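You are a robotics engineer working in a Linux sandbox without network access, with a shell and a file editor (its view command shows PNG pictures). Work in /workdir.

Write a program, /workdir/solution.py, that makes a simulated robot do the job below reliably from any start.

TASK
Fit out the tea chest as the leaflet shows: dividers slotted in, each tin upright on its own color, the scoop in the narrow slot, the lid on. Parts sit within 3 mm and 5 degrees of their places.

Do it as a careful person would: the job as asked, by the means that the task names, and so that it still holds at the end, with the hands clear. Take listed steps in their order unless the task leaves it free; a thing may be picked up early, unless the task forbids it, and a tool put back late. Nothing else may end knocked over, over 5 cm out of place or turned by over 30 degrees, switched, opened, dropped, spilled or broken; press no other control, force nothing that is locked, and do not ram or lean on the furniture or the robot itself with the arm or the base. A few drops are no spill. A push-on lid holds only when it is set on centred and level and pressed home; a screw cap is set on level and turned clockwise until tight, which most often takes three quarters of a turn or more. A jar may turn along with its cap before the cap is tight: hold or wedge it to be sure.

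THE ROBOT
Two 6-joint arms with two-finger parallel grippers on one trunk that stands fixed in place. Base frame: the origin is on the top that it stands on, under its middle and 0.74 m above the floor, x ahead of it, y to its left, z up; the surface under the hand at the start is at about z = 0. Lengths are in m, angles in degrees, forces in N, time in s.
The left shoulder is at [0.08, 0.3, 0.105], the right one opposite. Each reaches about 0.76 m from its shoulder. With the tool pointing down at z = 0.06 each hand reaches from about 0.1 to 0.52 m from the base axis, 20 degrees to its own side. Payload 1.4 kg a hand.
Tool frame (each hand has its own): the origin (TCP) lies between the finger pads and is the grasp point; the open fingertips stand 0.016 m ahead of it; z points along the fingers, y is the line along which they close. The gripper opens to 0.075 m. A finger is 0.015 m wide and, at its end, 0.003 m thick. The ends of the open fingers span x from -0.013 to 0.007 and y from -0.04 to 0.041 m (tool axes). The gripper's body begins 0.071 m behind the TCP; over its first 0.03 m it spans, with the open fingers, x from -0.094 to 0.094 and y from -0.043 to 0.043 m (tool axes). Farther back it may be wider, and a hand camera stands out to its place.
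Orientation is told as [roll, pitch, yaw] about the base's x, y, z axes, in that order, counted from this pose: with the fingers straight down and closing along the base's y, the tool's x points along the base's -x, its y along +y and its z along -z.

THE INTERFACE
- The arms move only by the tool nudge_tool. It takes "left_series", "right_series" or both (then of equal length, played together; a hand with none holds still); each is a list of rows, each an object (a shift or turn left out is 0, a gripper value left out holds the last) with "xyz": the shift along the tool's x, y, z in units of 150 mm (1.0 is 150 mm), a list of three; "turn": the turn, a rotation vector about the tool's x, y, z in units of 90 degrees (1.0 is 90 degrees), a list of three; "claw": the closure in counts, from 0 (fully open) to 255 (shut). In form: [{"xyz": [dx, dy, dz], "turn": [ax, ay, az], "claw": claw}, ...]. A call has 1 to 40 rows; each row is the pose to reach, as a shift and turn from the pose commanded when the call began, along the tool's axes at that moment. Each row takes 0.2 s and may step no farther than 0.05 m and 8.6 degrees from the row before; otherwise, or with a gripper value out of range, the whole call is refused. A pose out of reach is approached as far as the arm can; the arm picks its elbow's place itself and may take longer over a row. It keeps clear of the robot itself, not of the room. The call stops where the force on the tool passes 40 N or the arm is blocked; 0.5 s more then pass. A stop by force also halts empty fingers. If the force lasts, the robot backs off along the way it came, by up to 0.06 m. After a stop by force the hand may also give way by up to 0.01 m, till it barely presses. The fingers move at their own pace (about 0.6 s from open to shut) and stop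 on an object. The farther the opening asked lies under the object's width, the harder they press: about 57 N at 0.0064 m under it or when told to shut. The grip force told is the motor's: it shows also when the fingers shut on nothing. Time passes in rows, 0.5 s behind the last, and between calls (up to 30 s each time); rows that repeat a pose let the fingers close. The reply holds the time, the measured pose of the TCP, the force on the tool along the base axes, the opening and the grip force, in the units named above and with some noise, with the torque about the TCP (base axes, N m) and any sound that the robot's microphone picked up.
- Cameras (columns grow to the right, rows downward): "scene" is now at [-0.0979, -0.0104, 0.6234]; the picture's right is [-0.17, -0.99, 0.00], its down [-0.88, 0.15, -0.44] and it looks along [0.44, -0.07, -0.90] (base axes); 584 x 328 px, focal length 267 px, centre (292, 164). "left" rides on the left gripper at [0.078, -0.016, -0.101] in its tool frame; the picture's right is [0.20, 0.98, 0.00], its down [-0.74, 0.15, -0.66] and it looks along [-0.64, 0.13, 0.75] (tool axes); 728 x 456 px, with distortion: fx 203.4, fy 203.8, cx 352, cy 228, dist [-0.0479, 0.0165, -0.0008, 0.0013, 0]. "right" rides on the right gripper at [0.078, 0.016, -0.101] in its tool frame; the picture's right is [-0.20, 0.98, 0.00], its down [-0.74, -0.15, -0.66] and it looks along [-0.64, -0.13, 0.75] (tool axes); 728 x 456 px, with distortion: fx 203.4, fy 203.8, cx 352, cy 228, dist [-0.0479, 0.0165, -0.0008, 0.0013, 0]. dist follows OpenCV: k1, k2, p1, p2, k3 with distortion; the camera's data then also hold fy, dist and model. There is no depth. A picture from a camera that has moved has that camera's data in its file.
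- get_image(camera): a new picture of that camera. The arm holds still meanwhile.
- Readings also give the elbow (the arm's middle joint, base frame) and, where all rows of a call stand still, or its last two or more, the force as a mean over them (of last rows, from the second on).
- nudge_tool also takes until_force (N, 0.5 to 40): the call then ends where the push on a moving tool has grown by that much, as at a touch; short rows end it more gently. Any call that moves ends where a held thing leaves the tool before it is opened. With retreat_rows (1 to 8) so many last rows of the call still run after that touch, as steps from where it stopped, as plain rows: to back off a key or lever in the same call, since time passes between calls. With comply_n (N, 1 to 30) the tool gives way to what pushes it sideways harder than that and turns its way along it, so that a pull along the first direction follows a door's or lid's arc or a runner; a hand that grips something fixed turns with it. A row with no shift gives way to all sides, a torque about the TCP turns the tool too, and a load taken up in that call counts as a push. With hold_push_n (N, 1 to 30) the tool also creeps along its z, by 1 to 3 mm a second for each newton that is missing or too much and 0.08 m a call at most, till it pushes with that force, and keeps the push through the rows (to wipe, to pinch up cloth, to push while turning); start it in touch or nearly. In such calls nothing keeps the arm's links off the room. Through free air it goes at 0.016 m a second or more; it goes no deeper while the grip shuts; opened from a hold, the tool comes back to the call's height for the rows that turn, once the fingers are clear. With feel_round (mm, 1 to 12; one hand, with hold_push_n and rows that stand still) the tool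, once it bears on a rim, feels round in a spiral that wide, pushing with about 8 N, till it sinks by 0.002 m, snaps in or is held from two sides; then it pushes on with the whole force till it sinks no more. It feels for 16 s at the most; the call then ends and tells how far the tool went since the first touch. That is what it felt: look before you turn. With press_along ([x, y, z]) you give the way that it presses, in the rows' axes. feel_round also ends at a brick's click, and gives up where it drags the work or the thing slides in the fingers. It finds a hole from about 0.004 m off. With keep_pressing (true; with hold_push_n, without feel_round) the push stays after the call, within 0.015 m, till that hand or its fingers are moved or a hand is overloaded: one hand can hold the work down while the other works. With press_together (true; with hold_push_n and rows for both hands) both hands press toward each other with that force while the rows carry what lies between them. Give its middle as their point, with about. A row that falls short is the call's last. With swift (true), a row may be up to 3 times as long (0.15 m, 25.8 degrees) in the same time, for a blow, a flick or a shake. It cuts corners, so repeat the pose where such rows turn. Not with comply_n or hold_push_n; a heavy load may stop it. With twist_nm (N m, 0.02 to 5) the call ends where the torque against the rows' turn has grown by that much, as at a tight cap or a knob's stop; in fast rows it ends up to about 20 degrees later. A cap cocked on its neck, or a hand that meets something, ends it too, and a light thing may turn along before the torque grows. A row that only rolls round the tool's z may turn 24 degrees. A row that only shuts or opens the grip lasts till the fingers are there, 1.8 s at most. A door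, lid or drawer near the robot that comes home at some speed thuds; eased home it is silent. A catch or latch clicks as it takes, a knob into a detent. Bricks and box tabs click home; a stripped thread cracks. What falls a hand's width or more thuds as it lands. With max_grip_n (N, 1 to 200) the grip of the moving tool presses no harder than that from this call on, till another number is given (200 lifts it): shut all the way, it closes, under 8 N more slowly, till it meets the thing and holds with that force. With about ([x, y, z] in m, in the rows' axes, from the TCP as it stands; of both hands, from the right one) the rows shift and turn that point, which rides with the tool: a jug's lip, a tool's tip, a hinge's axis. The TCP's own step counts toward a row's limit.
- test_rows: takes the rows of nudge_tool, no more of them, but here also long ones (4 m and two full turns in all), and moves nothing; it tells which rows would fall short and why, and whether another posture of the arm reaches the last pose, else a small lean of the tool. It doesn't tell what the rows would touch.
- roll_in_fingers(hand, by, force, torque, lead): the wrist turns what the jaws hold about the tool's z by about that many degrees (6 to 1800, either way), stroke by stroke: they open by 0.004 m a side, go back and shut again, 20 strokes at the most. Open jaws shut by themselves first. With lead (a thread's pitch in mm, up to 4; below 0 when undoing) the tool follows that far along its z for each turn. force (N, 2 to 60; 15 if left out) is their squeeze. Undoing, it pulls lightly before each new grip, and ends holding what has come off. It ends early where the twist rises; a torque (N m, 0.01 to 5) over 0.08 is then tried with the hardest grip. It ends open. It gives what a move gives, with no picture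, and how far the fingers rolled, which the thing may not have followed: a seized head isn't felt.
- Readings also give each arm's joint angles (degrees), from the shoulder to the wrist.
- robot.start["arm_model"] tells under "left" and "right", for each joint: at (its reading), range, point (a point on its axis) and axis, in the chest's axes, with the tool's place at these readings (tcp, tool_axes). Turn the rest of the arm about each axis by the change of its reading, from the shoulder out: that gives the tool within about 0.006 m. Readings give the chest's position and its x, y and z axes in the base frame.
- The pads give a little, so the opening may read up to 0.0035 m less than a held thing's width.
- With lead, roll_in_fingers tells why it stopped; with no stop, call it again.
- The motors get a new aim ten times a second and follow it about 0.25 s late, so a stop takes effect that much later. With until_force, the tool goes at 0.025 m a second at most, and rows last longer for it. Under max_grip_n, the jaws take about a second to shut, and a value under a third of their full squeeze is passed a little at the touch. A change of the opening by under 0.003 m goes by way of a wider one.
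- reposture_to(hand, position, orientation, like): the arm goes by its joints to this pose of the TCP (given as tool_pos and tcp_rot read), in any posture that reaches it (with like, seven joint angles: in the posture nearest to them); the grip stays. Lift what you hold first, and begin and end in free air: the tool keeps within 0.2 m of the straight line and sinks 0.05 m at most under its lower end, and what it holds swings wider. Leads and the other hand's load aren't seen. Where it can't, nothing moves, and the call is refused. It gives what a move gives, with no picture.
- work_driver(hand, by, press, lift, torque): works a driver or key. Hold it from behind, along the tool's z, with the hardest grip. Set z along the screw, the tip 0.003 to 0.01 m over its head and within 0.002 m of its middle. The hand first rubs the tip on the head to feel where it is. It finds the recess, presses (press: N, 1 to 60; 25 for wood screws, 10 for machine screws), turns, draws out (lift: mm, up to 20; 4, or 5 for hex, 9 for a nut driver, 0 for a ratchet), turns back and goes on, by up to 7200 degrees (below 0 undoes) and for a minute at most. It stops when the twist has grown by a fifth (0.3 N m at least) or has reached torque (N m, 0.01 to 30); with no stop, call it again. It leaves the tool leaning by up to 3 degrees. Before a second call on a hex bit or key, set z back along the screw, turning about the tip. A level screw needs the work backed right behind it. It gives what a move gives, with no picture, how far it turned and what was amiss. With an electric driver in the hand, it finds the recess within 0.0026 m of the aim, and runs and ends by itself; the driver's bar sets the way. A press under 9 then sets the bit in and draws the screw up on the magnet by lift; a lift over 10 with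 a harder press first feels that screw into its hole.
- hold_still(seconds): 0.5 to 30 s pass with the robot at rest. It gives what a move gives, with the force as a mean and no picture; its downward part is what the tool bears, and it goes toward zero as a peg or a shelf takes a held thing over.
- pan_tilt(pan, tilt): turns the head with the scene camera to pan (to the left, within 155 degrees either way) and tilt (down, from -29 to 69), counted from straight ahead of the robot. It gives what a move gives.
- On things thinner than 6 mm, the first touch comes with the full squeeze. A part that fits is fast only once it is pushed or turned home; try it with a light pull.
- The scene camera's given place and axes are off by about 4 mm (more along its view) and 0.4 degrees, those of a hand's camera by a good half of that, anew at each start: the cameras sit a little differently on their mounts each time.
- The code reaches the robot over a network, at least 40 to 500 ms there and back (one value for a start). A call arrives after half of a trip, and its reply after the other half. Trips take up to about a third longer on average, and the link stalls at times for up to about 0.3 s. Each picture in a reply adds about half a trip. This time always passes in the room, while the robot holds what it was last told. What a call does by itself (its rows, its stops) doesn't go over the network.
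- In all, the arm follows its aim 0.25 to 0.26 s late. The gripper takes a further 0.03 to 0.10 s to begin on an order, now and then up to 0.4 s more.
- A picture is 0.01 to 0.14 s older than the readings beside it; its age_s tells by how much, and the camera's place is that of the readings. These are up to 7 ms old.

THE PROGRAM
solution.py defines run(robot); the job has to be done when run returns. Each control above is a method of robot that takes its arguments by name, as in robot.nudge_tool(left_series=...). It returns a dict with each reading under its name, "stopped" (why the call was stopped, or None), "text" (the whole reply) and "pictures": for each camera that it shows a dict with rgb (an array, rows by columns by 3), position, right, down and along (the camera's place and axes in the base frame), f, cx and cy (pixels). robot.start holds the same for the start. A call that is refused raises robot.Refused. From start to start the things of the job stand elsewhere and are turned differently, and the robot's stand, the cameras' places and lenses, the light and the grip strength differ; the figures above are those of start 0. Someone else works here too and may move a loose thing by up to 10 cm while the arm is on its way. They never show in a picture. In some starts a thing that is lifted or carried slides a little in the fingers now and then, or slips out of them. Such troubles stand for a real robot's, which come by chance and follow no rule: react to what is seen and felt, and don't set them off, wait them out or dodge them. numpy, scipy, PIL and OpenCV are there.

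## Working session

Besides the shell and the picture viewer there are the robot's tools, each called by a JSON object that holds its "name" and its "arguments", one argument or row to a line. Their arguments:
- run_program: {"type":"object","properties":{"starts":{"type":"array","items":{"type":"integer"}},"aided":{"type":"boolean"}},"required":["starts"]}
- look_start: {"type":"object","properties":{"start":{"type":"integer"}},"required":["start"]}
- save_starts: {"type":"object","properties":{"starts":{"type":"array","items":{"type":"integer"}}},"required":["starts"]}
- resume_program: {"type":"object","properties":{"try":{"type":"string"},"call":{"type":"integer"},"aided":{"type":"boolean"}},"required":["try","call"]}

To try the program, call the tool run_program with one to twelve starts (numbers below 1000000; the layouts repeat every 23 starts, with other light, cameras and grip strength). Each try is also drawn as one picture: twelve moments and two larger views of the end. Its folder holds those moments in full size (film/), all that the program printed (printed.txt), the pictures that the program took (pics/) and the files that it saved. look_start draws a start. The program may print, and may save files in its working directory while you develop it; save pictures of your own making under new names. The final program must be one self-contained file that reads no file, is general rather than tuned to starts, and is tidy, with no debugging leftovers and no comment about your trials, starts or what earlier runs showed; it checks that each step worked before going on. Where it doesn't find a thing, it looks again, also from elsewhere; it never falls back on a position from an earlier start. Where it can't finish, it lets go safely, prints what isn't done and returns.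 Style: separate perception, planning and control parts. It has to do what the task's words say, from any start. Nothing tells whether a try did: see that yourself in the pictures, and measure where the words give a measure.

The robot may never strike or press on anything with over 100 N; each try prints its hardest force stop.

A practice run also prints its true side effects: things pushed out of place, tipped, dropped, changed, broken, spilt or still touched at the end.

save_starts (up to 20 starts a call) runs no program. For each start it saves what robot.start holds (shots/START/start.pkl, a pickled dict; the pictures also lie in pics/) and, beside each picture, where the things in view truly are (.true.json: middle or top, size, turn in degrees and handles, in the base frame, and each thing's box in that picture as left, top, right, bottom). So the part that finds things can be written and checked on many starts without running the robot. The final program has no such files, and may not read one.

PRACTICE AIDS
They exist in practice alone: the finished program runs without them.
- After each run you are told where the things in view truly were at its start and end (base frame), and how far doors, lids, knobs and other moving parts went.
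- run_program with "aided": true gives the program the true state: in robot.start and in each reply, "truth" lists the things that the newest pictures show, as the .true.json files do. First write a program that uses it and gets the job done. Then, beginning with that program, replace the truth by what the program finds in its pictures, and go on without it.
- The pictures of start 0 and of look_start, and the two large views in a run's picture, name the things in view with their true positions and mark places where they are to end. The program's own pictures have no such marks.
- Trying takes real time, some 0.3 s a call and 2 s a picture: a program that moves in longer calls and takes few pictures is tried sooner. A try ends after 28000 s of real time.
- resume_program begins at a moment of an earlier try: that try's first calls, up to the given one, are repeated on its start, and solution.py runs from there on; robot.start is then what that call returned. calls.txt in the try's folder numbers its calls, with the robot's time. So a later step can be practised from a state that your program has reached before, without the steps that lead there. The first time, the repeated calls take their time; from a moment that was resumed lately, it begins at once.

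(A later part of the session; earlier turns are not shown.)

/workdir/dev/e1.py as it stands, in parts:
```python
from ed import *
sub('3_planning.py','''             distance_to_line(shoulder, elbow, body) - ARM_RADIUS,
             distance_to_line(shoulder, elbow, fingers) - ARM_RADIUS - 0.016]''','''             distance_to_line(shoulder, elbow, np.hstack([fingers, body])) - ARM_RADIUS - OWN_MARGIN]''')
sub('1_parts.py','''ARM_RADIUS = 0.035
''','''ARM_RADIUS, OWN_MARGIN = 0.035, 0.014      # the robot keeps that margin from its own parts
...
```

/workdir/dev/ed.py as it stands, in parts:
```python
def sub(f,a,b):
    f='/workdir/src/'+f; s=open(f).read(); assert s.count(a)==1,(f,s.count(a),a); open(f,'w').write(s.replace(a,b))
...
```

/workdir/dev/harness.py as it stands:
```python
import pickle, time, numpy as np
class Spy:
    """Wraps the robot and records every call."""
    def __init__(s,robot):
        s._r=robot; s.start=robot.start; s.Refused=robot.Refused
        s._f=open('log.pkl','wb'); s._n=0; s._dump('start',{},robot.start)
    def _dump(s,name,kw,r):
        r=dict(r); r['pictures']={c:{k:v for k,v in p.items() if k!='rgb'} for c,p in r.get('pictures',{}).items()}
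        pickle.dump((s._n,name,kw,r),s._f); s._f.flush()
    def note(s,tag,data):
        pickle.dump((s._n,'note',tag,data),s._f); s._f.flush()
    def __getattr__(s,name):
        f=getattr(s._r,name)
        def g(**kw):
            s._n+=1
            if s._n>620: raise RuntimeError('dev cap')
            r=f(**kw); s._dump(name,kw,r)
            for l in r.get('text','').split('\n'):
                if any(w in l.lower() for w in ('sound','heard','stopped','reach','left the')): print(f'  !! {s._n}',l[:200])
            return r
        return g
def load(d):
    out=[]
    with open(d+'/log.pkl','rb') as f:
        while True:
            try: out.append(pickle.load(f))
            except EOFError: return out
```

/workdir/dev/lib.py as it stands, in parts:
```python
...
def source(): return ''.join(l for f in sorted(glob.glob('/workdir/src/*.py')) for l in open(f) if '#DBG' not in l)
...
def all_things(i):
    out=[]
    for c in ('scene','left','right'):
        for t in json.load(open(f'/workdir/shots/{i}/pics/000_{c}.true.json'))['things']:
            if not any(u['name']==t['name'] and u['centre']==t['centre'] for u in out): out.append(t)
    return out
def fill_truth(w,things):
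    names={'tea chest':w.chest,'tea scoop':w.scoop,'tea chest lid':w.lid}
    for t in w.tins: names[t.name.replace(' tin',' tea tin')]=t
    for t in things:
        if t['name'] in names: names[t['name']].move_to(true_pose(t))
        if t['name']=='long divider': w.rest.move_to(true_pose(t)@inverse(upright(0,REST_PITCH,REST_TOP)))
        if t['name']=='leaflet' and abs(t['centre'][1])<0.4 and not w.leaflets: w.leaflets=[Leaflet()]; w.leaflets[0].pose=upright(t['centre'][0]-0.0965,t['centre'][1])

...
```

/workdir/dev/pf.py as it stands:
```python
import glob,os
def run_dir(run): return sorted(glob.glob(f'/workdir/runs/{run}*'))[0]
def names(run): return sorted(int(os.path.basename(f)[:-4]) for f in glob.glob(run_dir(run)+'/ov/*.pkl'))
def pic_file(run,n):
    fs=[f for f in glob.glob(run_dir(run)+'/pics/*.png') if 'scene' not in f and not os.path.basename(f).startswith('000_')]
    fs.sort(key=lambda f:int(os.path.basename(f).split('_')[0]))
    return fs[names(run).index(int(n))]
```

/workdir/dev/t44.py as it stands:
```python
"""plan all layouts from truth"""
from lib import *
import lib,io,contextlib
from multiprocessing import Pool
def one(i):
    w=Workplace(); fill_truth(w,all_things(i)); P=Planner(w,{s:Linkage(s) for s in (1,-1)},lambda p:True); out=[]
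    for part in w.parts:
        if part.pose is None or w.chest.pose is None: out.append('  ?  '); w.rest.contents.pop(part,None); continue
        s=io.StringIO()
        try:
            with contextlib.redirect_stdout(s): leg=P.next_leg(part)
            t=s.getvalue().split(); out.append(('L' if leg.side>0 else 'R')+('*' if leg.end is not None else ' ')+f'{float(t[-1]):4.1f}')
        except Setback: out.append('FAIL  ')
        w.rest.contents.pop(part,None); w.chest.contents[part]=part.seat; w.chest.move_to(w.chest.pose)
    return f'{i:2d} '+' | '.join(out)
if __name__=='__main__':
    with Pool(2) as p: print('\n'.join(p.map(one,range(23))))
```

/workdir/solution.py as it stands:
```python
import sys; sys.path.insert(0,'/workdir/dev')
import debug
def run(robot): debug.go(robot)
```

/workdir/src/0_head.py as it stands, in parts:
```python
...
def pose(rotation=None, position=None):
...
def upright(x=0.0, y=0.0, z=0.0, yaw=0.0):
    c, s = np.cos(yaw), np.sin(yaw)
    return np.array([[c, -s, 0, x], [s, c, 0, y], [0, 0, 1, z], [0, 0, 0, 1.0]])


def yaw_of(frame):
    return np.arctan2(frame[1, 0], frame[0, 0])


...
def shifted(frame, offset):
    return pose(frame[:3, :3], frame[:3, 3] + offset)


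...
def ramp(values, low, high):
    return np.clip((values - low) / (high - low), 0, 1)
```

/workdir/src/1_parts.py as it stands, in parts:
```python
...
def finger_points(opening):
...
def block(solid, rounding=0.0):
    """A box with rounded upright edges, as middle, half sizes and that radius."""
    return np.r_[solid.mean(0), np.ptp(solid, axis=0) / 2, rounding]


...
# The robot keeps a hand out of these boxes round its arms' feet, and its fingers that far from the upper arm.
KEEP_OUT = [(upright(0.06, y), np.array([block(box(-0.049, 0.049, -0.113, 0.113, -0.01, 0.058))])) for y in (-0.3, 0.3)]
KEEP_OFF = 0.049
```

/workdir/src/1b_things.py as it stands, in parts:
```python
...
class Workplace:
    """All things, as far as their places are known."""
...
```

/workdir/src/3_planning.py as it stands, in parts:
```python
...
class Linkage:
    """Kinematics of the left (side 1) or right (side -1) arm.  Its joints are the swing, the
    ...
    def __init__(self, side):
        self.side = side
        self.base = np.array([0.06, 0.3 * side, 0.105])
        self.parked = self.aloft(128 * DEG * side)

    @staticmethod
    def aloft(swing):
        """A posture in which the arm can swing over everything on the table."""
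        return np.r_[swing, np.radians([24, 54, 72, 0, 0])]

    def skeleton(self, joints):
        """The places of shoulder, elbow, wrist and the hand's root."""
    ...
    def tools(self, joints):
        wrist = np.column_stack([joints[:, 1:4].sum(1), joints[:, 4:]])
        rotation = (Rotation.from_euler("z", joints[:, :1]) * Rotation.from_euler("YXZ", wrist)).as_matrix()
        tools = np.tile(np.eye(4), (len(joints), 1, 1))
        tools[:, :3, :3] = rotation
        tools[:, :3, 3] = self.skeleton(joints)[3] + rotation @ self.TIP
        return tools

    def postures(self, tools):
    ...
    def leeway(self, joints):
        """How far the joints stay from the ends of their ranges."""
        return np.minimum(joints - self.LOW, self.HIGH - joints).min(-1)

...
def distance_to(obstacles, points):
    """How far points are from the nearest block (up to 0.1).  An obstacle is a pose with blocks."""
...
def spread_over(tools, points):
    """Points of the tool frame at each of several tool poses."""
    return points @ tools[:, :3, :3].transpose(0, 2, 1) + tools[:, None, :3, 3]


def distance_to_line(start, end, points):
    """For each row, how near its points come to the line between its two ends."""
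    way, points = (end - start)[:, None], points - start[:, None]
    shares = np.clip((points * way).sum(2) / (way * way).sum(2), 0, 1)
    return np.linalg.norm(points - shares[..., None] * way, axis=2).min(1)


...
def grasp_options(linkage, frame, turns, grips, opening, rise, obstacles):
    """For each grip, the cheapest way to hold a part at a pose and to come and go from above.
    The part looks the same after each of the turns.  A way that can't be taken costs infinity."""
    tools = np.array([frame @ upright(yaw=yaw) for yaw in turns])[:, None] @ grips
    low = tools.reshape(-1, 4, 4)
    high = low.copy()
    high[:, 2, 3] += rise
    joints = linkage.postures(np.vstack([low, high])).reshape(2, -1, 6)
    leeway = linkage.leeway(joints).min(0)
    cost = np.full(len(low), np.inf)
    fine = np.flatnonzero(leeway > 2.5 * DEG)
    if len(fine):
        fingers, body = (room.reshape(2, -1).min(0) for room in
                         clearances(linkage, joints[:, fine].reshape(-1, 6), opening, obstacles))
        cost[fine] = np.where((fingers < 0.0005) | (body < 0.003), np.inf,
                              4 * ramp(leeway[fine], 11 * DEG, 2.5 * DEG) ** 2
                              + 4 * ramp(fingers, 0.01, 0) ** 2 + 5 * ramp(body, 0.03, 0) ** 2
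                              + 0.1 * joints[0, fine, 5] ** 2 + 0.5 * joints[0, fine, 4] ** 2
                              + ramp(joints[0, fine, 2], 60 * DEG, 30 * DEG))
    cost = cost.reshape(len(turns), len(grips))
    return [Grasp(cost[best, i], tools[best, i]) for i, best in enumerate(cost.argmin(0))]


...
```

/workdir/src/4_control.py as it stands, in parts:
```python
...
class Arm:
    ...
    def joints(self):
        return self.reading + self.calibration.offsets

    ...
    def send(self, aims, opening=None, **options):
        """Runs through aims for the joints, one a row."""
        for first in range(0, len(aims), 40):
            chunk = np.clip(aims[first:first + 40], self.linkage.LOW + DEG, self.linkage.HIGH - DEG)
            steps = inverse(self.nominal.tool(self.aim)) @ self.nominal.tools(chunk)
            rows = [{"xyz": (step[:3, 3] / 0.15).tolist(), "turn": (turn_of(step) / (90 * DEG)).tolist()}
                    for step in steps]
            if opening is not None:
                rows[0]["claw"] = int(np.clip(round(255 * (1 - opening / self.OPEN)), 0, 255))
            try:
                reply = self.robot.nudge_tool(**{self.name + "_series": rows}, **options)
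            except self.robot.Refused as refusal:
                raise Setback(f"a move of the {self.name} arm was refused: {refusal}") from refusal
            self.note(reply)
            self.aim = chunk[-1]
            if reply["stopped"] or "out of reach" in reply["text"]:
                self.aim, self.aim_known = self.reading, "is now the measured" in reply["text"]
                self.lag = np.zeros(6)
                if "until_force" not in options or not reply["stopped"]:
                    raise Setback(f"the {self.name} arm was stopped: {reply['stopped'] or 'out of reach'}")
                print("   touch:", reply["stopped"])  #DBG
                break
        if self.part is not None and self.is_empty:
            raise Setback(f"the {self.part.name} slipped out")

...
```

```bash
cd /workdir/dev; cat > t46.py <<'E'
from lib import *
i=int(sys.argv[1]); side=int(sys.argv[3])
w=Workplace(); fill_truth(w,all_things(i)); L=Linkage(side)
part=next(p for p in w.parts if p.name.startswith(sys.argv[2])); print(part.pose[:3,3],yaw_of(part.pose)/DEG)
PL=[(upright(0.06,0.3*side),np.array([block(box(-0.036,0.036,-0.1,0.1,-0.01,0.045))]))]
for yaw in part.turns:
  for tool in part.pose@upright(yaw=yaw)@part.grips:
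    js=L.postures(np.array([tool,shifted(tool,part.rise*Z)]))
    if L.leeway(js).min()<2.5*DEG: continue
    T=L.tools(js); sh,el,wr,ro=L.skeleton(js); f=spread_over(T,finger_points(part.opening)); b=spread_over(T,HAND_POINTS)
    print(np.degrees(js[0]).round(),np.degrees(L.leeway(js)).round(),'plate',distance_to(PL,f).min(1).round(3),distance_to(PL,b).min(1).round(3),'upper',distance_to_line(sh,el,f).round(3),distance_to_line(sh,el,b).round(3),'post',distance_to(TRUNK,b).min(1).round(3))
E
python3 t46.py 13 scoop -1; grep -h "== scoop" -A8 ../runs/0*_start{13,36,59,82}/trace.txt | grep "plan\|!!\|width"; python3 t46.py 16 red 1 | head -40; python3 t46.py 22 red -1 | head -30
```

```text
[ 0.108 -0.158  0.   ] -18.0
[ 99. -16. 145.  56.  11. -62.] [20. 13.] plate [0.013 0.041] [0.036 0.1  ] upper [0.092 0.098] [0.087 0.099] post [0.042 0.054]
[ 94. -20. 146.  56.   6. -68.] [19. 13.] plate [0.013 0.041] [0.041 0.1  ] upper [0.092 0.098] [0.087 0.1  ] post [0.05  0.059]
[ 88. -23. 146.  57.  -0. -74.] [19. 13.] plate [0.014 0.041] [0.044 0.1  ] upper [0.092 0.098] [0.087 0.101] post [0.06  0.065]
[ 81. -24. 146.  57.  -6. -81.] [19. 13.] plate [0.014 0.041] [0.045 0.1  ] upper [0.09  0.097] [0.085 0.101] post [0.061 0.066]
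[ 74. -25. 146.  59. -12. -88.] [19. 12.] plate [0.013 0.04 ] [0.046 0.1  ] upper [0.09  0.097] [0.084 0.101] post [0.061 0.066]
[ 67. -24. 146.  60. -18. -96.] [19. 10.] plate [0.013 0.04 ] [0.047 0.1  ] upper [0.09  0.097] [0.084 0.101] post [0.061 0.066]
[  60.  -22.  145.   62.  -23. -103.] [15.  8.] plate [0.013 0.04 ] [0.047 0.1  ] upper [0.09  0.098] [0.085 0.1  ] post [0.061 0.066]
[  53.  -18.  144.   65.  -28. -111.] [7. 5.] plate [0.015 0.039] [0.047 0.1  ] upper [0.09  0.098] [0.086 0.1  ] post [0.061 0.066]
[ 44. -15. 145.  56. -11.  61.] [20. 13.] plate [0.013 0.04 ] [0.044 0.1  ] upper [0.092 0.099] [0.087 0.099] post [0.061 0.065]
[ 49. -19. 145.  56.  -6.  67.] [20. 13.] plate [0.014 0.041] [0.044 0.1  ] upper [0.092 0.099] [0.087 0.1  ] post [0.061 0.065]
[ 55. -22. 146.  57.  -0.  73.] [19. 13.] plate [0.014 0.041] [0.044 0.1  ] upper [0.092 0.098] [0.087 0.1  ] post [0.061 0.065]
[ 62. -24. 146.  57.   6.  80.] [19. 13.] plate [0.013 0.041] [0.042 0.1  ] upper [0.091 0.098] [0.086 0.101] post [0.062 0.064]
[ 69. -25. 146.  58.  12.  87.] [19. 12.] plate [0.013 0.041] [0.04 0.1 ] upper [0.09  0.097] [0.084 0.101] post [0.058 0.06 ]
[ 76. -24. 146.  60.  18.  94.] [19. 10.] plate [0.013 0.04 ] [0.037 0.1  ] upper [0.089 0.097] [0.084 0.101] post [0.048 0.057]
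[ 83. -22. 145.  62.  24. 102.] [16.  8.] plate [0.014 0.04 ] [0.034 0.1  ] upper [0.09  0.097] [0.084 0.1  ] post [0.041 0.056]
[ 90. -19. 144.  64.  28. 110.] [8. 5.] plate [0.015 0.039] [0.03 0.1 ] upper [0.09  0.098] [0.085 0.1  ] post [0.038 0.056]
  plan scoop -1  2.4
  plan scoop -1  2.67
[0.161 0.308 0.   ] -136.0
[ 22. -17. 137.  71.   5. -22.] [17.  6.] plate [0.033 0.056] [0.1 0.1] upper [0.061 0.056] [0.028 0.037] post [0.018 0.051]
[ 19. -23. 140.  69.   3. -25.] [19.  8.] plate [0.033 0.055] [0.1 0.1] upper [0.057 0.056] [0.031 0.039] post [0.013 0.045]
[ 16. -30. 142.  68.  -0. -28.] [20.  9.] plate [0.034 0.055] [0.1 0.1] upper [0.052 0.055] [0.033 0.041] post [0.007 0.039]
[ 12. -36. 143.  68.  -3. -32.] [20. 10.] plate [0.033 0.055] [0.1 0.1] upper [0.046 0.053] [0.03  0.045] post [-0.     0.033]
[  7. -42. 145.  67.  -7. -37.] [20. 11.] plate [0.033 0.055] [0.1 0.1] upper [0.041 0.052] [0.028 0.049] post [-0.008  0.028]
[ -0. -48. 147.  68. -12. -43.] [18. 11.] plate [0.032 0.055] [0.066 0.1  ] upper [0.036 0.05 ] [0.029 0.049] post [-0.012  0.021]
[-10. -52. 148.  69. -19. -51.] [17. 11.] plate [0.031 0.055] [0.053 0.1  ] upper [0.032 0.049] [0.027 0.047] post [-0.009  0.018]
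[-22. -55. 150.  72. -27. -62.] [15.  8.] plate [0.03  0.055] [0.039 0.1  ] upper [0.031 0.047] [0.023 0.046] post [-0.006  0.008]
[-36. -54. 151.  76. -35. -78.] [12.  3.] plate [0.028 0.056] [0.025 0.07 ] upper [0.03 0.04] [0.022 0.041] post [-0.011 -0.002]
[ 28. -20. 139.  71.   6. -30.] [17.  6.] plate [0.029 0.053] [0.09 0.1 ] upper [0.047 0.048] [0.047 0.057] post [0.019 0.042]
[ 25. -26. 141.  70.   3. -34.] [18.  7.] plate [0.029 0.053] [0.1 0.1] upper [0.042 0.047] [0.047 0.062] post [0.014 0.038]
[ 20. -32. 142.  69.  -0. -39.] [19.  8.] plate [0.029 0.052] [0.1 0.1] upper [0.037 0.046] [0.043 0.064] post [0.008 0.034]
[ 15. -37. 144.  69.  -4. -44.] [19.  9.] plate [0.029 0.052] [0.1 0.1] upper [0.031 0.044] [0.037 0.064] post [0.006 0.029]
[  8. -42. 145.  69.  -9. -51.] [19.  9.] plate [0.028 0.052] [0.1 0.1] upper [0.027 0.042] [0.032 0.06 ] post [0.006 0.026]
[ -1. -46. 146.  70. -16. -59.] [18.  9.] plate [0.028 0.052] [0.066 0.1  ] upper [0.022 0.04 ] [0.026 0.056] post [0.001 0.022]
[-12. -48. 147.  72. -23. -70.] [16.  7.] plate [0.027 0.052] [0.053 0.1  ] upper [0.018 0.039] [0.022 0.052] post [-0.002  0.018]
[-24. -47. 148.  75. -30. -82.] [13.  3.] plate [0.027 0.052] [0.039 0.1  ] upper [0.015 0.036] [0.019 0.047] post [-0.005  0.013]
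[ 34. -23. 141.  71.   8. -39.] [17.  6.] plate [0.027 0.052] [0.076 0.1  ] upper [0.034 0.044] [0.047 0.065] post [0.02  0.036]
[ 30. -29. 142.  71.   4. -44.] [17.  6.] plate [0.027 0.052] [0.086 0.1  ] upper [0.03  0.043] [0.043 0.064] post [0.015 0.033]
[ 24. -34. 143.  71.  -0. -50.] [17.  7.] plate [0.027 0.051] [0.1 0.1] upper [0.026 0.041] [0.039 0.063] post [0.011 0.031]
[ 17. -38. 144.  71.  -5. -57.] [17.  7.] plate [0.027 0.051] [0.1 0.1] upper [0.022 0.039] [0.036 0.062] post [0.008 0.029]
[  8. -41. 145.  72. -11. -65.] [16.  7.] plate [0.026 0.05 ] [0.1 0.1] upper [0.02  0.038] [0.033 0.061] post [0.007 0.026]
[ -2. -43. 145.  73. -17. -75.] [15.  5.] plate [0.026 0.05 ] [0.066 0.1  ] upper [0.018 0.036] [0.031 0.059] post [0.006 0.023]
[-13. -43. 146.  76. -24. -87.] [12.  3.] plate [0.026 0.05 ] [0.054 0.1  ] upper [0.017 0.035] [0.03  0.056] post [0.006 0.019]
[ 40. -27. 143.  72.   9. -48.] [16.  5.] plate [0.027 0.05 ] [0.063 0.1  ] upper [0.028 0.044] [0.043 0.062] post [0.013 0.033]
[ 34. -32. 144.  72.   5. -54.] [16.  5.] plate [0.027 0.051] [0.072 0.1  ] upper [0.027 0.043] [0.043 0.064] post [0.012 0.032]
[ 27. -37. 144.  72.  -0. -62.] [16.  6.] plate [0.027 0.051] [0.1 0.1] upper [0.027 0.042] [0.043 0.065] post [0.012 0.031]
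[ 18. -39. 145.  73.  -6. -71.] [15.  5.] plate [0.027 0.051] [0.1 0.1] upper [0.027 0.041] [0.042 0.066] post [0.013 0.03 ]
[  8. -41. 145.  74. -12. -80.] [14.  4.] plate [0.027 0.05 ] [0.1 0.1] upper [0.025 0.04 ] [0.042 0.067] post [0.015 0.029]
[ 46. -33. 146.  73.  10. -57.] [15.  4.] plate [0.023 0.05 ] [0.058 0.1  ] upper [0.025 0.04 ] [0.04  0.063] post [0.013 0.027]
[ 38. -37. 146.  74.   5. -65.] [14.  4.] plate [0.024 0.05 ] [0.069 0.1  ] upper [0.024 0.04 ] [0.039 0.065] post [0.013 0.029]
[ 29. -40. 145.  74.  -0. -75.] [14.  4.] plate [0.025 0.051] [0.1 0.1] upper [0.024 0.04 ] [0.039 0.066] post [0.011 0.031]
[ 19. -41. 145.  75.  -6. -85.] [13.  3.] plate [0.025 0.052] [0.1 0.1] upper [0.025 0.04 ] [0.039 0.068] post [0.011 0.033]
[-41. -37. 148.  75. -11.  65.] [13.  3.] plate [0.023 0.05 ] [0.058 0.1  ] upper [0.02  0.033] [0.033 0.057] post [0.006 0.023]
[-32. -40. 147.  75.  -6.  74.] [13.  3.] plate [0.024 0.05 ] [0.069 0.1  ] upper [0.018 0.034] [0.034 0.061] post [0.006 0.027]
[-21. -42. 146.  76.  -0.  85.] [12.  3.] plate [0.025 0.051] [0.1 0.1] upper [0.017 0.035] [0.037 0.064] post [0.007 0.03 ]
[-36. -31. 145.  73. -10.  55.] [15.  4.] plate [0.026 0.05 ] [0.06 0.1 ] upper [0.027 0.042] [0.043 0.063] post [0.012 0.029]
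[-28. -36. 145.  73.  -5.  62.] [15.  5.] plate [0.027 0.051] [0.071 0.1  ] upper [0.025 0.041] [0.041 0.066] post [0.014 0.031]
[-20. -39. 145.  74.  -0.  71.] [14.  4.] plate [0.027 0.051] [0.1 0.1] upper [0.024 0.041] [0.04  0.068] post [0.014 0.032]
[ 0.16  -0.289  0.   ] 76.0
[-39. -37. 148.  75. -11.  64.] [13.  3.] plate [0.022 0.049] [0.058 0.1  ] upper [0.02  0.032] [0.032 0.057] post [0.005 0.023]
[-30. -41. 147.  75.  -6.  74.] [13.  3.] plate [0.023 0.05 ] [0.069 0.1  ] upper [0.018 0.033] [0.034 0.06 ] post [0.006 0.027]
[-34. -31. 145.  73. -10.  54.] [15.  4.] plate [0.026 0.05 ] [0.061 0.1  ] upper [0.026 0.041] [0.043 0.063] post [0.011 0.029]
[-27. -36. 145.  73.  -5.  62.] [15.  4.] plate [0.026 0.05 ] [0.071 0.1  ] upper [0.025 0.04 ] [0.041 0.066] post [0.013 0.03 ]
[-18. -39. 145.  74.  -0.  71.] [14.  4.] plate [0.026 0.051] [0.1 0.1] upper [0.024 0.04 ] [0.04  0.067] post [0.013 0.032]
[ -8. -41. 145.  75.   6.  81.] [13.  4.] plate [0.026 0.05 ] [0.1 0.1] upper [0.023 0.04 ] [0.04  0.068] post [0.012 0.033]
[-28. -26. 143.  72.  -9.  45.] [16.  5.] plate [0.026 0.051] [0.076 0.1  ] upper [0.028 0.044] [0.043 0.062] post [0.014 0.033]
[-23. -32. 144.  72.  -5.  51.] [16.  6.] plate [0.026 0.051] [0.083 0.1  ] upper [0.026 0.042] [0.042 0.063] post [0.012 0.032]
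[-16. -36. 144.  72.  -0.  58.] [16.  6.] plate [0.026 0.051] [0.1 0.1] upper [0.025 0.041] [0.04  0.064] post [0.01  0.031]
[ -7. -39. 145.  72.   6.  67.] [16.  6.] plate [0.026 0.05 ] [0.1 0.1] upper [0.024 0.039] [0.039 0.064] post [0.01  0.029]
[  3. -41. 145.  74.  12.  76.] [14.  5.] plate [0.025 0.05 ] [0.1 0.1] upper [0.023 0.038] [0.039 0.064] post [0.011 0.027]
[ 13. -41. 145.  76.  18.  87.] [12.  3.] plate [0.025 0.049] [0.07 0.1 ] upper [0.024 0.037] [0.039 0.064] post [0.013 0.025]
[-22. -22. 141.  71.  -7.  36.] [17.  6.] plate [0.028 0.053] [0.089 0.1  ] upper [0.037 0.044] [0.048 0.066] post [0.022 0.037]
[-18. -28. 142.  71.  -4.  41.] [17.  7.] plate [0.028 0.052] [0.1 0.1] upper [0.032 0.043] [0.043 0.065] post [0.016 0.034]
[-12. -33. 143.  70.  -0.  47.] [18.  7.] plate [0.028 0.052] [0.1 0.1] upper [0.027 0.041] [0.039 0.063] post [0.012 0.031]
[ -5. -38. 144.  70.   5.  53.] [18.  8.] plate [0.028 0.051] [0.1 0.1] upper [0.023 0.039] [0.035 0.062] post [0.008 0.028]
[  3. -42. 145.  71.  11.  61.] [17.  7.] plate [0.028 0.051] [0.1 0.1] upper [0.02  0.038] [0.031 0.059] post [0.005 0.025]
[ 13. -44. 146.  73.  17.  71.] [15.  6.] plate [0.027 0.051] [0.066 0.1  ] upper [0.017 0.036] [0.028 0.057] post [0.003 0.022]
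[ 24. -44. 146.  75.  24.  82.] [13.  4.] plate [0.027 0.051] [0.053 0.1  ] upper [0.014 0.035] [0.026 0.054] post [0.002 0.018]
[-16. -19. 139.  71.  -6.  28.] [17.  6.] plate [0.032 0.055] [0.1 0.1] upper [0.05 0.05] [0.044 0.05 ] post [0.019 0.044]
[-13. -25. 140.  70.  -3.  31.] [18.  7.] plate [0.032 0.055] [0.1 0.1] upper [0.045 0.049] [0.043 0.055] post [0.013 0.039]
[ -8. -31. 142.  69.  -0.  36.] [19.  8.] plate [0.033 0.054] [0.1 0.1] upper [0.04  0.047] [0.042 0.06 ] post [0.007 0.034]
[ -3. -37. 144.  69.   4.  41.] [19.  9.] plate [0.032 0.054] [0.1 0.1] upper [0.035 0.046] [0.038 0.061] post [0.   0.03]
[  3. -42. 145.  69.   9.  47.] [19. 10.] plate [0.032 0.054] [0.1 0.1] upper [0.03  0.044] [0.032 0.061] post [0.002 0.026]
[ 12. -47. 147.  70.  15.  55.] [18.  9.] plate [0.031 0.054] [0.066 0.1  ] upper [0.025 0.042] [0.026 0.056] post [0.001 0.022]
[ 23. -49. 148.  72.  22.  65.] [16.  8.] plate [0.03  0.054] [0.053 0.1  ] upper [0.021 0.041] [0.021 0.051] post [-0.004  0.018]
[ 35. -49. 148.  75.  29.  77.] [13.  5.] plate [0.029 0.055] [0.039 0.1  ] upper [0.019 0.038] [0.018 0.046] post [-0.007  0.013]
[ -9. -17. 137.  71.  -4.  19.] [17.  6.] plate [0.039 0.059] [0.1 0.1] upper [0.065 0.058] [0.021 0.032] post [0.018 0.053]
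[ -7. -23. 139.  69.  -2.  22.] [19.  8.] plate [0.039 0.059] [0.1 0.1] upper [0.06  0.058] [0.023 0.033] post [0.013 0.047]grep: ../runs/0*_start36/trace.txt: No such file or directory
```

```bash
cd /workdir/dev; python3 - <<'E'
from ed import *
sub('1_parts.py','''box(-0.049, 0.049, -0.113, 0.113, -0.01, 0.058)''','''box(-0.044, 0.044, -0.108, 0.108, -0.01, 0.053)''')
sub('3_planning.py','''        self.parked = self.aloft(128 * DEG * side)
''','''        self.parked = self.aloft(128 * DEG * side)
        self.barred = []      # postures beyond which the robot wouldn't go
''')
sub('3_planning.py','''                              + ramp(joints[0, fine, 2], 60 * DEG, 30 * DEG))
''','''                              + ramp(joints[0, fine, 2], 60 * DEG, 30 * DEG))
    for posture in linkage.barred:
        cost += 4 * ramp(np.abs(joints - posture).max(2).min(0), 14 * DEG, 4 * DEG)
''')
sub('4_control.py','''                self.lag = np.zeros(6)
                if "until_force" not in options or not reply["stopped"]:
''','''                self.lag = np.zeros(6)
                if not reply["stopped"]:
                    self.linkage.barred.append(self.joints)
                if "until_force" not in options or not reply["stopped"]:
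''')
E
python3 - <<'E'
import t44
print(t44.one(13)); print(t44.one(22))
E
python3 -c "
import lib; open('/workdir/solution.py','w').write(lib.source())"; cd ..; python3 -c "import solution"; wc solution.py; cat dev/t45.py | head -60
```

```text
13 R  0.2 | R  1.4 | R  1.4 | R  0.9 | L* 3.7 | R  1.2 | L* 8.4 | R  4.3 | R  1.1 | R  5.2 | R  0.1
22 R  0.0 | R  1.5 | R  1.6 | R  1.2 | R* 5.1 | L* 9.6 | R  1.0 | R  1.1 | R  1.1 | R  2.6 | R  0.2
  2136  12399 104567 solution.py
"""divider attempts statistics"""
from lib import *
import re
def nums(s): return [float(x) for x in re.findall(r'-?\d+\.?\d*',s)]
for pat in sys.argv[1:]:
  for d in sorted(glob.glob(f'/workdir/runs/{pat}*')):
    lines=open(d+'/trace.txt').read().split('\n'); part=None; cur=None; pic=None; out=[]
    for l in lines:
        m=re.match(r'\s+\[(\d+)\]',l)
        if m: pic=int(m.group(1))
        if l.startswith('=='): part=l[3:]
        if part is None or 'divider' not in part: continue
        if l.startswith('  seat'): cur={'part':part[:5],'j':nums(l),'r':'', 'pic':None,'det':[]}; out.append(cur)
        if 'near end' in l:
            n=nums(l); cur['pic']=cur['pic'] or pic
            ok=not(n[0]<-2.8 or n[2]>35); cur['r']+='' if ok else 'N'
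            if not ok: cur['det'].append(f'N({n[0]:.0f},{n[1]:.0f},{n[2]:.0f})')
        if 'sink 30' in l:
            n=nums(l.split('sink 30')[1]); top=n[6]; half=86 if cur['part']=='long ' else 57.5
            cur['r']+='+' if top<4 else 'F'
            if top>=4: cur['det'].append(f'F({n[0]:.1f},{n[1]-half*n[5]*DEG:.1f},{top:.0f})')
    for c in out:
        if not c['pic']: continue
        eyes,side,p=pickle.load(open(f"{d}/ov/{c['pic']:03d}.pkl",'rb')); arm=eyes.arms[side]
        print(d.split('/')[-1][4:],c['part'],'cam' if arm.held[0,0]>0 else 'REV','LR'[side<0],np.array(c['j']).astype(int),c['r'],*c['det'])
```

{"name": "run_program", "arguments": {
  "starts": [108,114,105]
}}

```text
start 108: the program ran to its end; ended at 1220 s after 495 calls; force stops 3, the hardest at 56 N; side effects: none; picture: runs/041_start108/film.png
truly, at the start (base frame, m): tea chest middle [0.353, 0.109, 0.023], turned 10.0 degrees; long divider middle [0.277, -0.175, 0.027], turned -90.0 degrees; short divider middle [0.241, -0.175, 0.027], turned -90.0 degrees; short divider middle [0.205, -0.174, 0.027], turned -90.0 degrees; red tea tin middle [0.161, 0.308, 0.03], turned -136.0 degrees; green tea tin middle [0.5, 0.485, 0.03], turned 81.0 degrees; blue tea tin middle [0.247, -0.043, 0.03], turned 175.0 degrees; yellow tea tin middle [0.381, 0.473, 0.03], turned 109.0 degrees; purple tea tin middle [0.256, 0.354, 0.03], turned 104.0 degrees; black tea tin middle [0.456, 0.365, 0.03], turned -43.0 degrees; tea scoop middle [0.36, 0.314, 0.009], turned 85.0 degrees; tea chest lid middle [0.41, -0.14, 0.032], turned 83.0 degrees; candelabra arm middle [0.349, -0.516, 0.051], turned 0.0 degrees; divider rest middle [0.241, -0.175, 0.01], turned -90.0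 degrees; candelabra arm middle [0.349, -0.563, 0.051], turned 0.0 degrees; leaflet middle [0.619, 0.12, 0.133], turned -90.0 degrees
truly, at the end (base frame, m): tea chest middle [0.354, 0.113, 0.023], turned 11.0 degrees; long divider middle [0.35, 0.135, 0.027], turned 11.0 degrees; short divider middle [0.321, 0.13, 0.027], turned -79.0 degrees; short divider middle [0.378, 0.14, 0.027], turned -79.0 degrees; red tea tin middle [0.286, 0.155, 0.038], turned 56.0 degrees; green tea tin middle [0.341, 0.165, 0.038], turned 38.0 degrees; blue tea tin middle [0.399, 0.172, 0.038], turned -159.0 degrees; yellow tea tin middle [0.299, 0.095, 0.038], turned -106.0 degrees; purple tea tin middle [0.354, 0.107, 0.038], turned 114.0 degrees; black tea tin middle [0.41, 0.118, 0.038], turned -94.0 degrees; tea scoop middle [0.365, 0.054, 0.017], turned 10.0 degrees; tea chest lid middle [0.353, 0.112, 0.07], turned -169.0 degrees

start 114: the program ran to its end; ended at 598 s after 287 calls; force stops 0; side effects: none; picture: runs/041_start114/film.png
truly, at the start (base frame, m): tea chest middle [0.35, -0.281, 0.023], turned 7.0 degrees; long divider middle [0.165, -0.489, 0.027], turned -66.0 degrees; short divider middle [0.132, -0.503, 0.027], turned -66.0 degrees; short divider middle [0.099, -0.518, 0.027], turned -66.0 degrees; red tea tin middle [0.16, -0.289, 0.03], turned 76.0 degrees; green tea tin middle [0.513, -0.005, 0.03], turned -128.0 degrees; blue tea tin middle [0.419, -0.023, 0.03], turned 84.0 degrees; yellow tea tin middle [0.23, -0.096, 0.03], turned 1.0 degrees; purple tea tin middle [0.132, -0.133, 0.03], turned -23.0 degrees; black tea tin middle [0.406, -0.129, 0.03], turned 147.0 degrees; tea scoop middle [0.253, 0.039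, 0.009], turned 2.0 degrees; tea chest lid middle [0.416, -0.528, 0.032], turned -90.0 degrees; large tier middle [0.42, 0.22, 0.017], turned -90.0 degrees; medium tier middle [0.44, 0.385, 0.017], turned -90.0 degrees; crown middle [0.275, 0.315, 0.011], turned -90.0 degrees; small tier middle [0.255, 0.21, 0.017], turned -90.0 degrees
truly, at the end (base frame, m): tea chest middle [0.35, -0.277, 0.023], turned 8.0 degrees; long divider middle [0.347, -0.256, 0.027], turned 8.0 degrees; short divider middle [0.318, -0.26, 0.027], turned 98.0 degrees; short divider middle [0.374, -0.252, 0.027], turned 98.0 degrees; green tea tin middle [0.343, -0.226, 0.038], turned 165.0 degrees; blue tea tin middle [0.397, -0.218, 0.038], turned 18.0 degrees; yellow tea tin middle [0.294, -0.292, 0.038], turned 38.0 degrees; black tea tin middle [0.407, -0.275, 0.038], turned 81.0 degrees; tea chest lid middle [0.349, -0.278, 0.07], turned 8.0 degrees; divider rest middle [0.132, -0.504, 0.01], turned -66.0 degrees

start 105: the program ran to its end; ended at 848 s after 405 calls; force stops 0; side effects: none; picture: runs/041_start105/film.png
truly, at the start (base frame, m): tea chest middle [0.331, -0.219, 0.023], turned -95.0 degrees; long divider middle [0.278, -0.426, 0.027], turned -89.0 degrees; short divider middle [0.242, -0.426, 0.027], turned -89.0 degrees; short divider middle [0.206, -0.427, 0.027], turned -89.0 degrees; red tea tin middle [0.371, -0.014, 0.03], turned 167.0 degrees; green tea tin middle [0.373, 0.178, 0.03], turned 133.0 degrees; blue tea tin middle [0.097, 0.025, 0.03], turned -179.0 degrees; yellow tea tin middle [0.217, -0.023, 0.03], turned -65.0 degrees; purple tea tin middle [0.427, 0.072, 0.03], turned 156.0 degrees; black tea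 tin middle [0.654, 0.106, 0.03], turned -47.0 degrees; tea scoop middle [0.108, -0.158, 0.009], turned -18.0 degrees; tea chest lid middle [0.414, -0.45, 0.032], turned -88.0 degrees; large tier middle [0.42, 0.32, 0.017], turned -90.0 degrees; divider rest middle [0.242, -0.426, 0.01], turned -89.0 degrees; small tier middle [0.255, 0.31, 0.017], turned -90.0 degrees; crown middle [0.275, 0.415, 0.011], turned -90.0 degrees
truly, at the end (base frame, m): tea chest middle [0.334, -0.217, 0.023], turned -94.0 degrees; long divider middle [0.356, -0.219, 0.027], turned 86.0 degrees; short divider middle [0.358, -0.19, 0.027], turned -4.0 degrees; short divider middle [0.354, -0.247, 0.027], turned -4.0 degrees; red tea tin middle [0.388, -0.163, 0.038], turned 156.0 degrees; green tea tin middle [0.387, -0.221, 0.038], turned 84.0 degrees; blue tea tin middle [0.381, -0.277, 0.038], turned 42.0 degrees; yellow tea tin middle [0.331, -0.16, 0.038], turned -99.0 degrees; purple tea tin middle [0.327, -0.217, 0.038], turned 178.0 degrees; black tea tin middle [0.324, -0.274, 0.038], turned -95.0 degrees; tea scoop middle [0.277, -0.213, 0.017], turned -95.0 degrees; tea chest lid middle [0.334, -0.217, 0.07], turned -94.0 degrees
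```

```bash
cd /workdir; cp solution.py dev/baseline_041.py; ls runs/041_start108 runs/041_start108/film; ls runs/041_start108/pics | tail -3; cat runs/041_start108/printed.txt; grep -n -i "stop\|reach" runs/041_start108/calls.txt | cut -c1-220 | head -20; tail -5 runs/041_start108/calls.txt | cut -c1-200
```

```text
runs/041_start108:
calls.txt
film
film.png
pics
printed.txt
solution.py

runs/041_start108/film:
00_0s.png
01_51s.png
02_80s.png
03_131s.png
04_190s.png
05_269s.png
06_350s.png
07_511s.png
08_715s.png
09_933s.png
10_1041s.png
11_1220s.png
535_right.png
543_right.json
543_right.png
491 1205.8 s nudge_tool
492 1208.7 s nudge_tool
493 1209.0 s get_image
494 1218.5 s nudge_tool
495 1220.3 s nudge_tool
```

View /workdir/runs/041_start108/film.png

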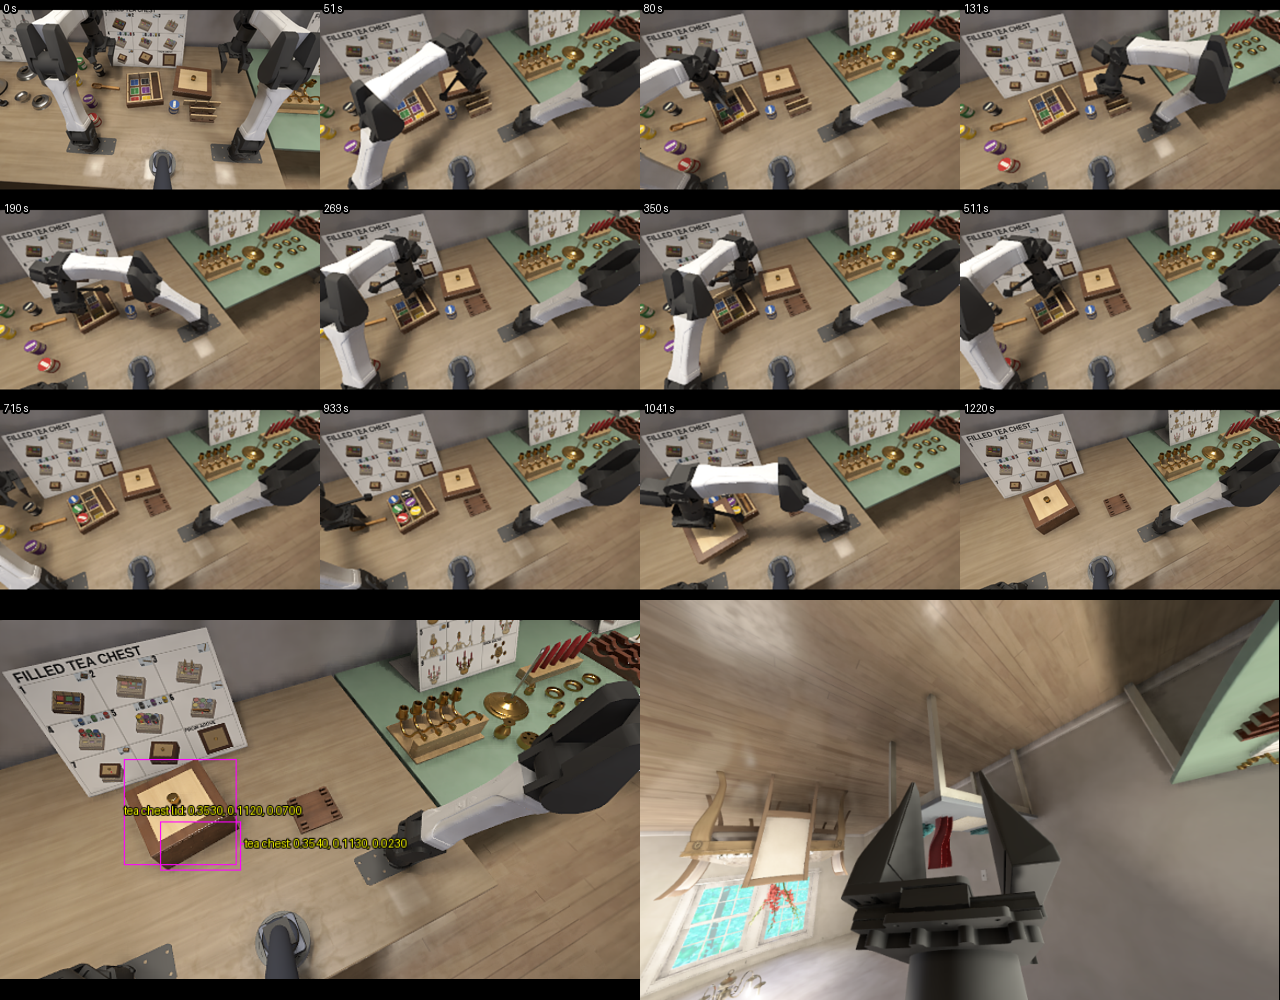

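```bash
cd /workdir/dev; cat t36.py; cat harness.py; python3 - <<'E'
from lib import *
L=load(run_dir('038_start84'))
for n,name,kw,r in L[200:204]:
    if r.get('truth'): print(n,name,r['truth'] if n==200 or 1 else ''); break
E
```

```text
from lib import *
run=sys.argv[1]; name=sys.argv[2]; a,b=int(sys.argv[3]),int(sys.argv[4])
L=load(run_dir(run))
for n,nm,kw,r in L:
    if a<=n<=b and nm!='note' and 'truth' in r:
        T=r['truth']; T=T['things'] if isinstance(T,dict) else T
        ch=[t for t in T if t['name']=='tea chest']
        for t in T:
            if t['name']==name:
                s=''
                if ch: s=(carry(inverse(upright(*ch[0]['centre'][:2],0,ch[0]['yaw']*DEG)),t['centre'])*1000).round(1), round((t['yaw']-ch[0]['yaw']+180)%360-180,1)
                print(n,nm,t['centre'],t['yaw'],t.get('foot_top_z'),{k:v for k,v in t.items() if k not in('name','centre','yaw','foot_top_z','box','size','handles')},s, ch and (ch[0]['centre'],ch[0]['yaw']))
import pickle, time, numpy as np
class Spy:
    """Wraps the robot and records every call."""
    def __init__(s,robot):
        s._r=robot; s.start=robot.start; s.Refused=robot.Refused
        s._f=open('log.pkl','wb'); s._n=0; s._dump('start',{},robot.start)
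    def _dump(s,name,kw,r):
        r=dict(r); r['pictures']={c:{k:v for k,v in p.items() if k!='rgb'} for c,p in r.get('pictures',{}).items()}
        pickle.dump((s._n,name,kw,r),s._f); s._f.flush()
    def note(s,tag,data):
        pickle.dump((s._n,'note',tag,data),s._f); s._f.flush()
    def __getattr__(s,name):
        f=getattr(s._r,name)
        def g(**kw):
            s._n+=1
            if s._n>620: raise RuntimeError('dev cap')
            r=f(**kw); s._dump(name,kw,r)
            for l in r.get('text','').split('\n'):
                if any(w in l.lower() for w in ('sound','heard','stopped','reach','left the')): print(f'  !! {s._n}',l[:200])
            return r
        return g
def load(d):
    out=[]
    with open(d+'/log.pkl','rb') as f:
        while True:
            try: out.append(pickle.load(f))
            except EOFError: return out
200 get_image [{'name': 'tea chest', 'centre': [0.246, -0.279, 0.023], 'size': [0.19, 0.177, 0.046], 'yaw': -9.0, 'tilt': 0, 'foot_top_z': [0.0, 0.046]}, {'name': 'long divider', 'centre': [0.25, -0.257, 0.027], 'size': [0.172, 0.005, 0.038], 'yaw': -9.0, 'tilt': 0, 'foot_top_z': [0.008, 0.046]}, {'name': 'short divider', 'centre': [0.221, -0.253, 0.027], 'size': [0.115, 0.005, 0.038], 'yaw': 81.0, 'tilt': 0, 'foot_top_z': [0.008, 0.046]}, {'name': 'short divider', 'centre': [0.278, -0.261, 0.027], 'size': [0.115, 0.005, 0.038], 'yaw': 82.0, 'tilt': 0, 'foot_top_z': [0.008, 0.046]}, {'name': 'red tea tin', 'centre': [0.199, -0.22, 0.038], 'size': [0.047, 0.047, 0.06], 'yaw': 131.0, 'tilt': 0, 'foot_top_z': [0.008, 0.068]}, {'name': 'green tea tin', 'centre': [0.254, -0.228, 0.038], 'size': [0.047, 0.047, 0.06], 'yaw': -156.0, 'tilt': 0, 'foot_top_z': [0.008, 0.068]}, {'name': 'blue tea tin', 'centre': [0.311, -0.238, 0.038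], 'size': [0.047, 0.047, 0.06], 'yaw': -156.0, 'tilt': 0, 'foot_top_z': [0.008, 0.068]}, {'name': 'yellow tea tin', 'centre': [0.447, -0.204, 0.03], 'size': [0.047, 0.047, 0.06], 'yaw': -172.0, 'tilt': 0, 'foot_top_z': [0.0, 0.06]}, {'name': 'purple tea tin', 'centre': [0.088, -0.077, 0.03], 'size': [0.047, 0.047, 0.06], 'yaw': 127.0, 'tilt': 0, 'foot_top_z': [0.0, 0.06]}, {'name': 'black tea tin', 'centre': [0.301, -0.294, 0.038], 'size': [0.047, 0.047, 0.06], 'yaw': -31.0, 'tilt': 0, 'foot_top_z': [0.008, 0.068]}, {'name': 'tea scoop', 'centre': [0.37, -0.003, 0.009], 'size': [0.15, 0.03, 0.018], 'yaw': 170.0, 'tilt': 0, 'foot_top_z': [0.0, 0.018]}, {'name': 'tea chest lid', 'centre': [0.413, -0.56, 0.032], 'size': [0.19, 0.177, 0.064], 'yaw': -88.0, 'tilt': 0, 'foot_top_z': [0.0, 0.064]}, {'name': 'small tier', 'centre': [0.255, 0.21, 0.017], 'size': [0.09, 0.09, 0.033], 'yaw': -90.0, 'tilt': 0, 'foot_top_z': [0.0, 0.033]}, {'name': 'crown', 'centre': [0.275, 0.315, 0.011], 'size': [0.058, 0.058, 0.021], 'yaw': -90.0, 'tilt': 0, 'foot_top_z': [0.0, 0.021]}]
```

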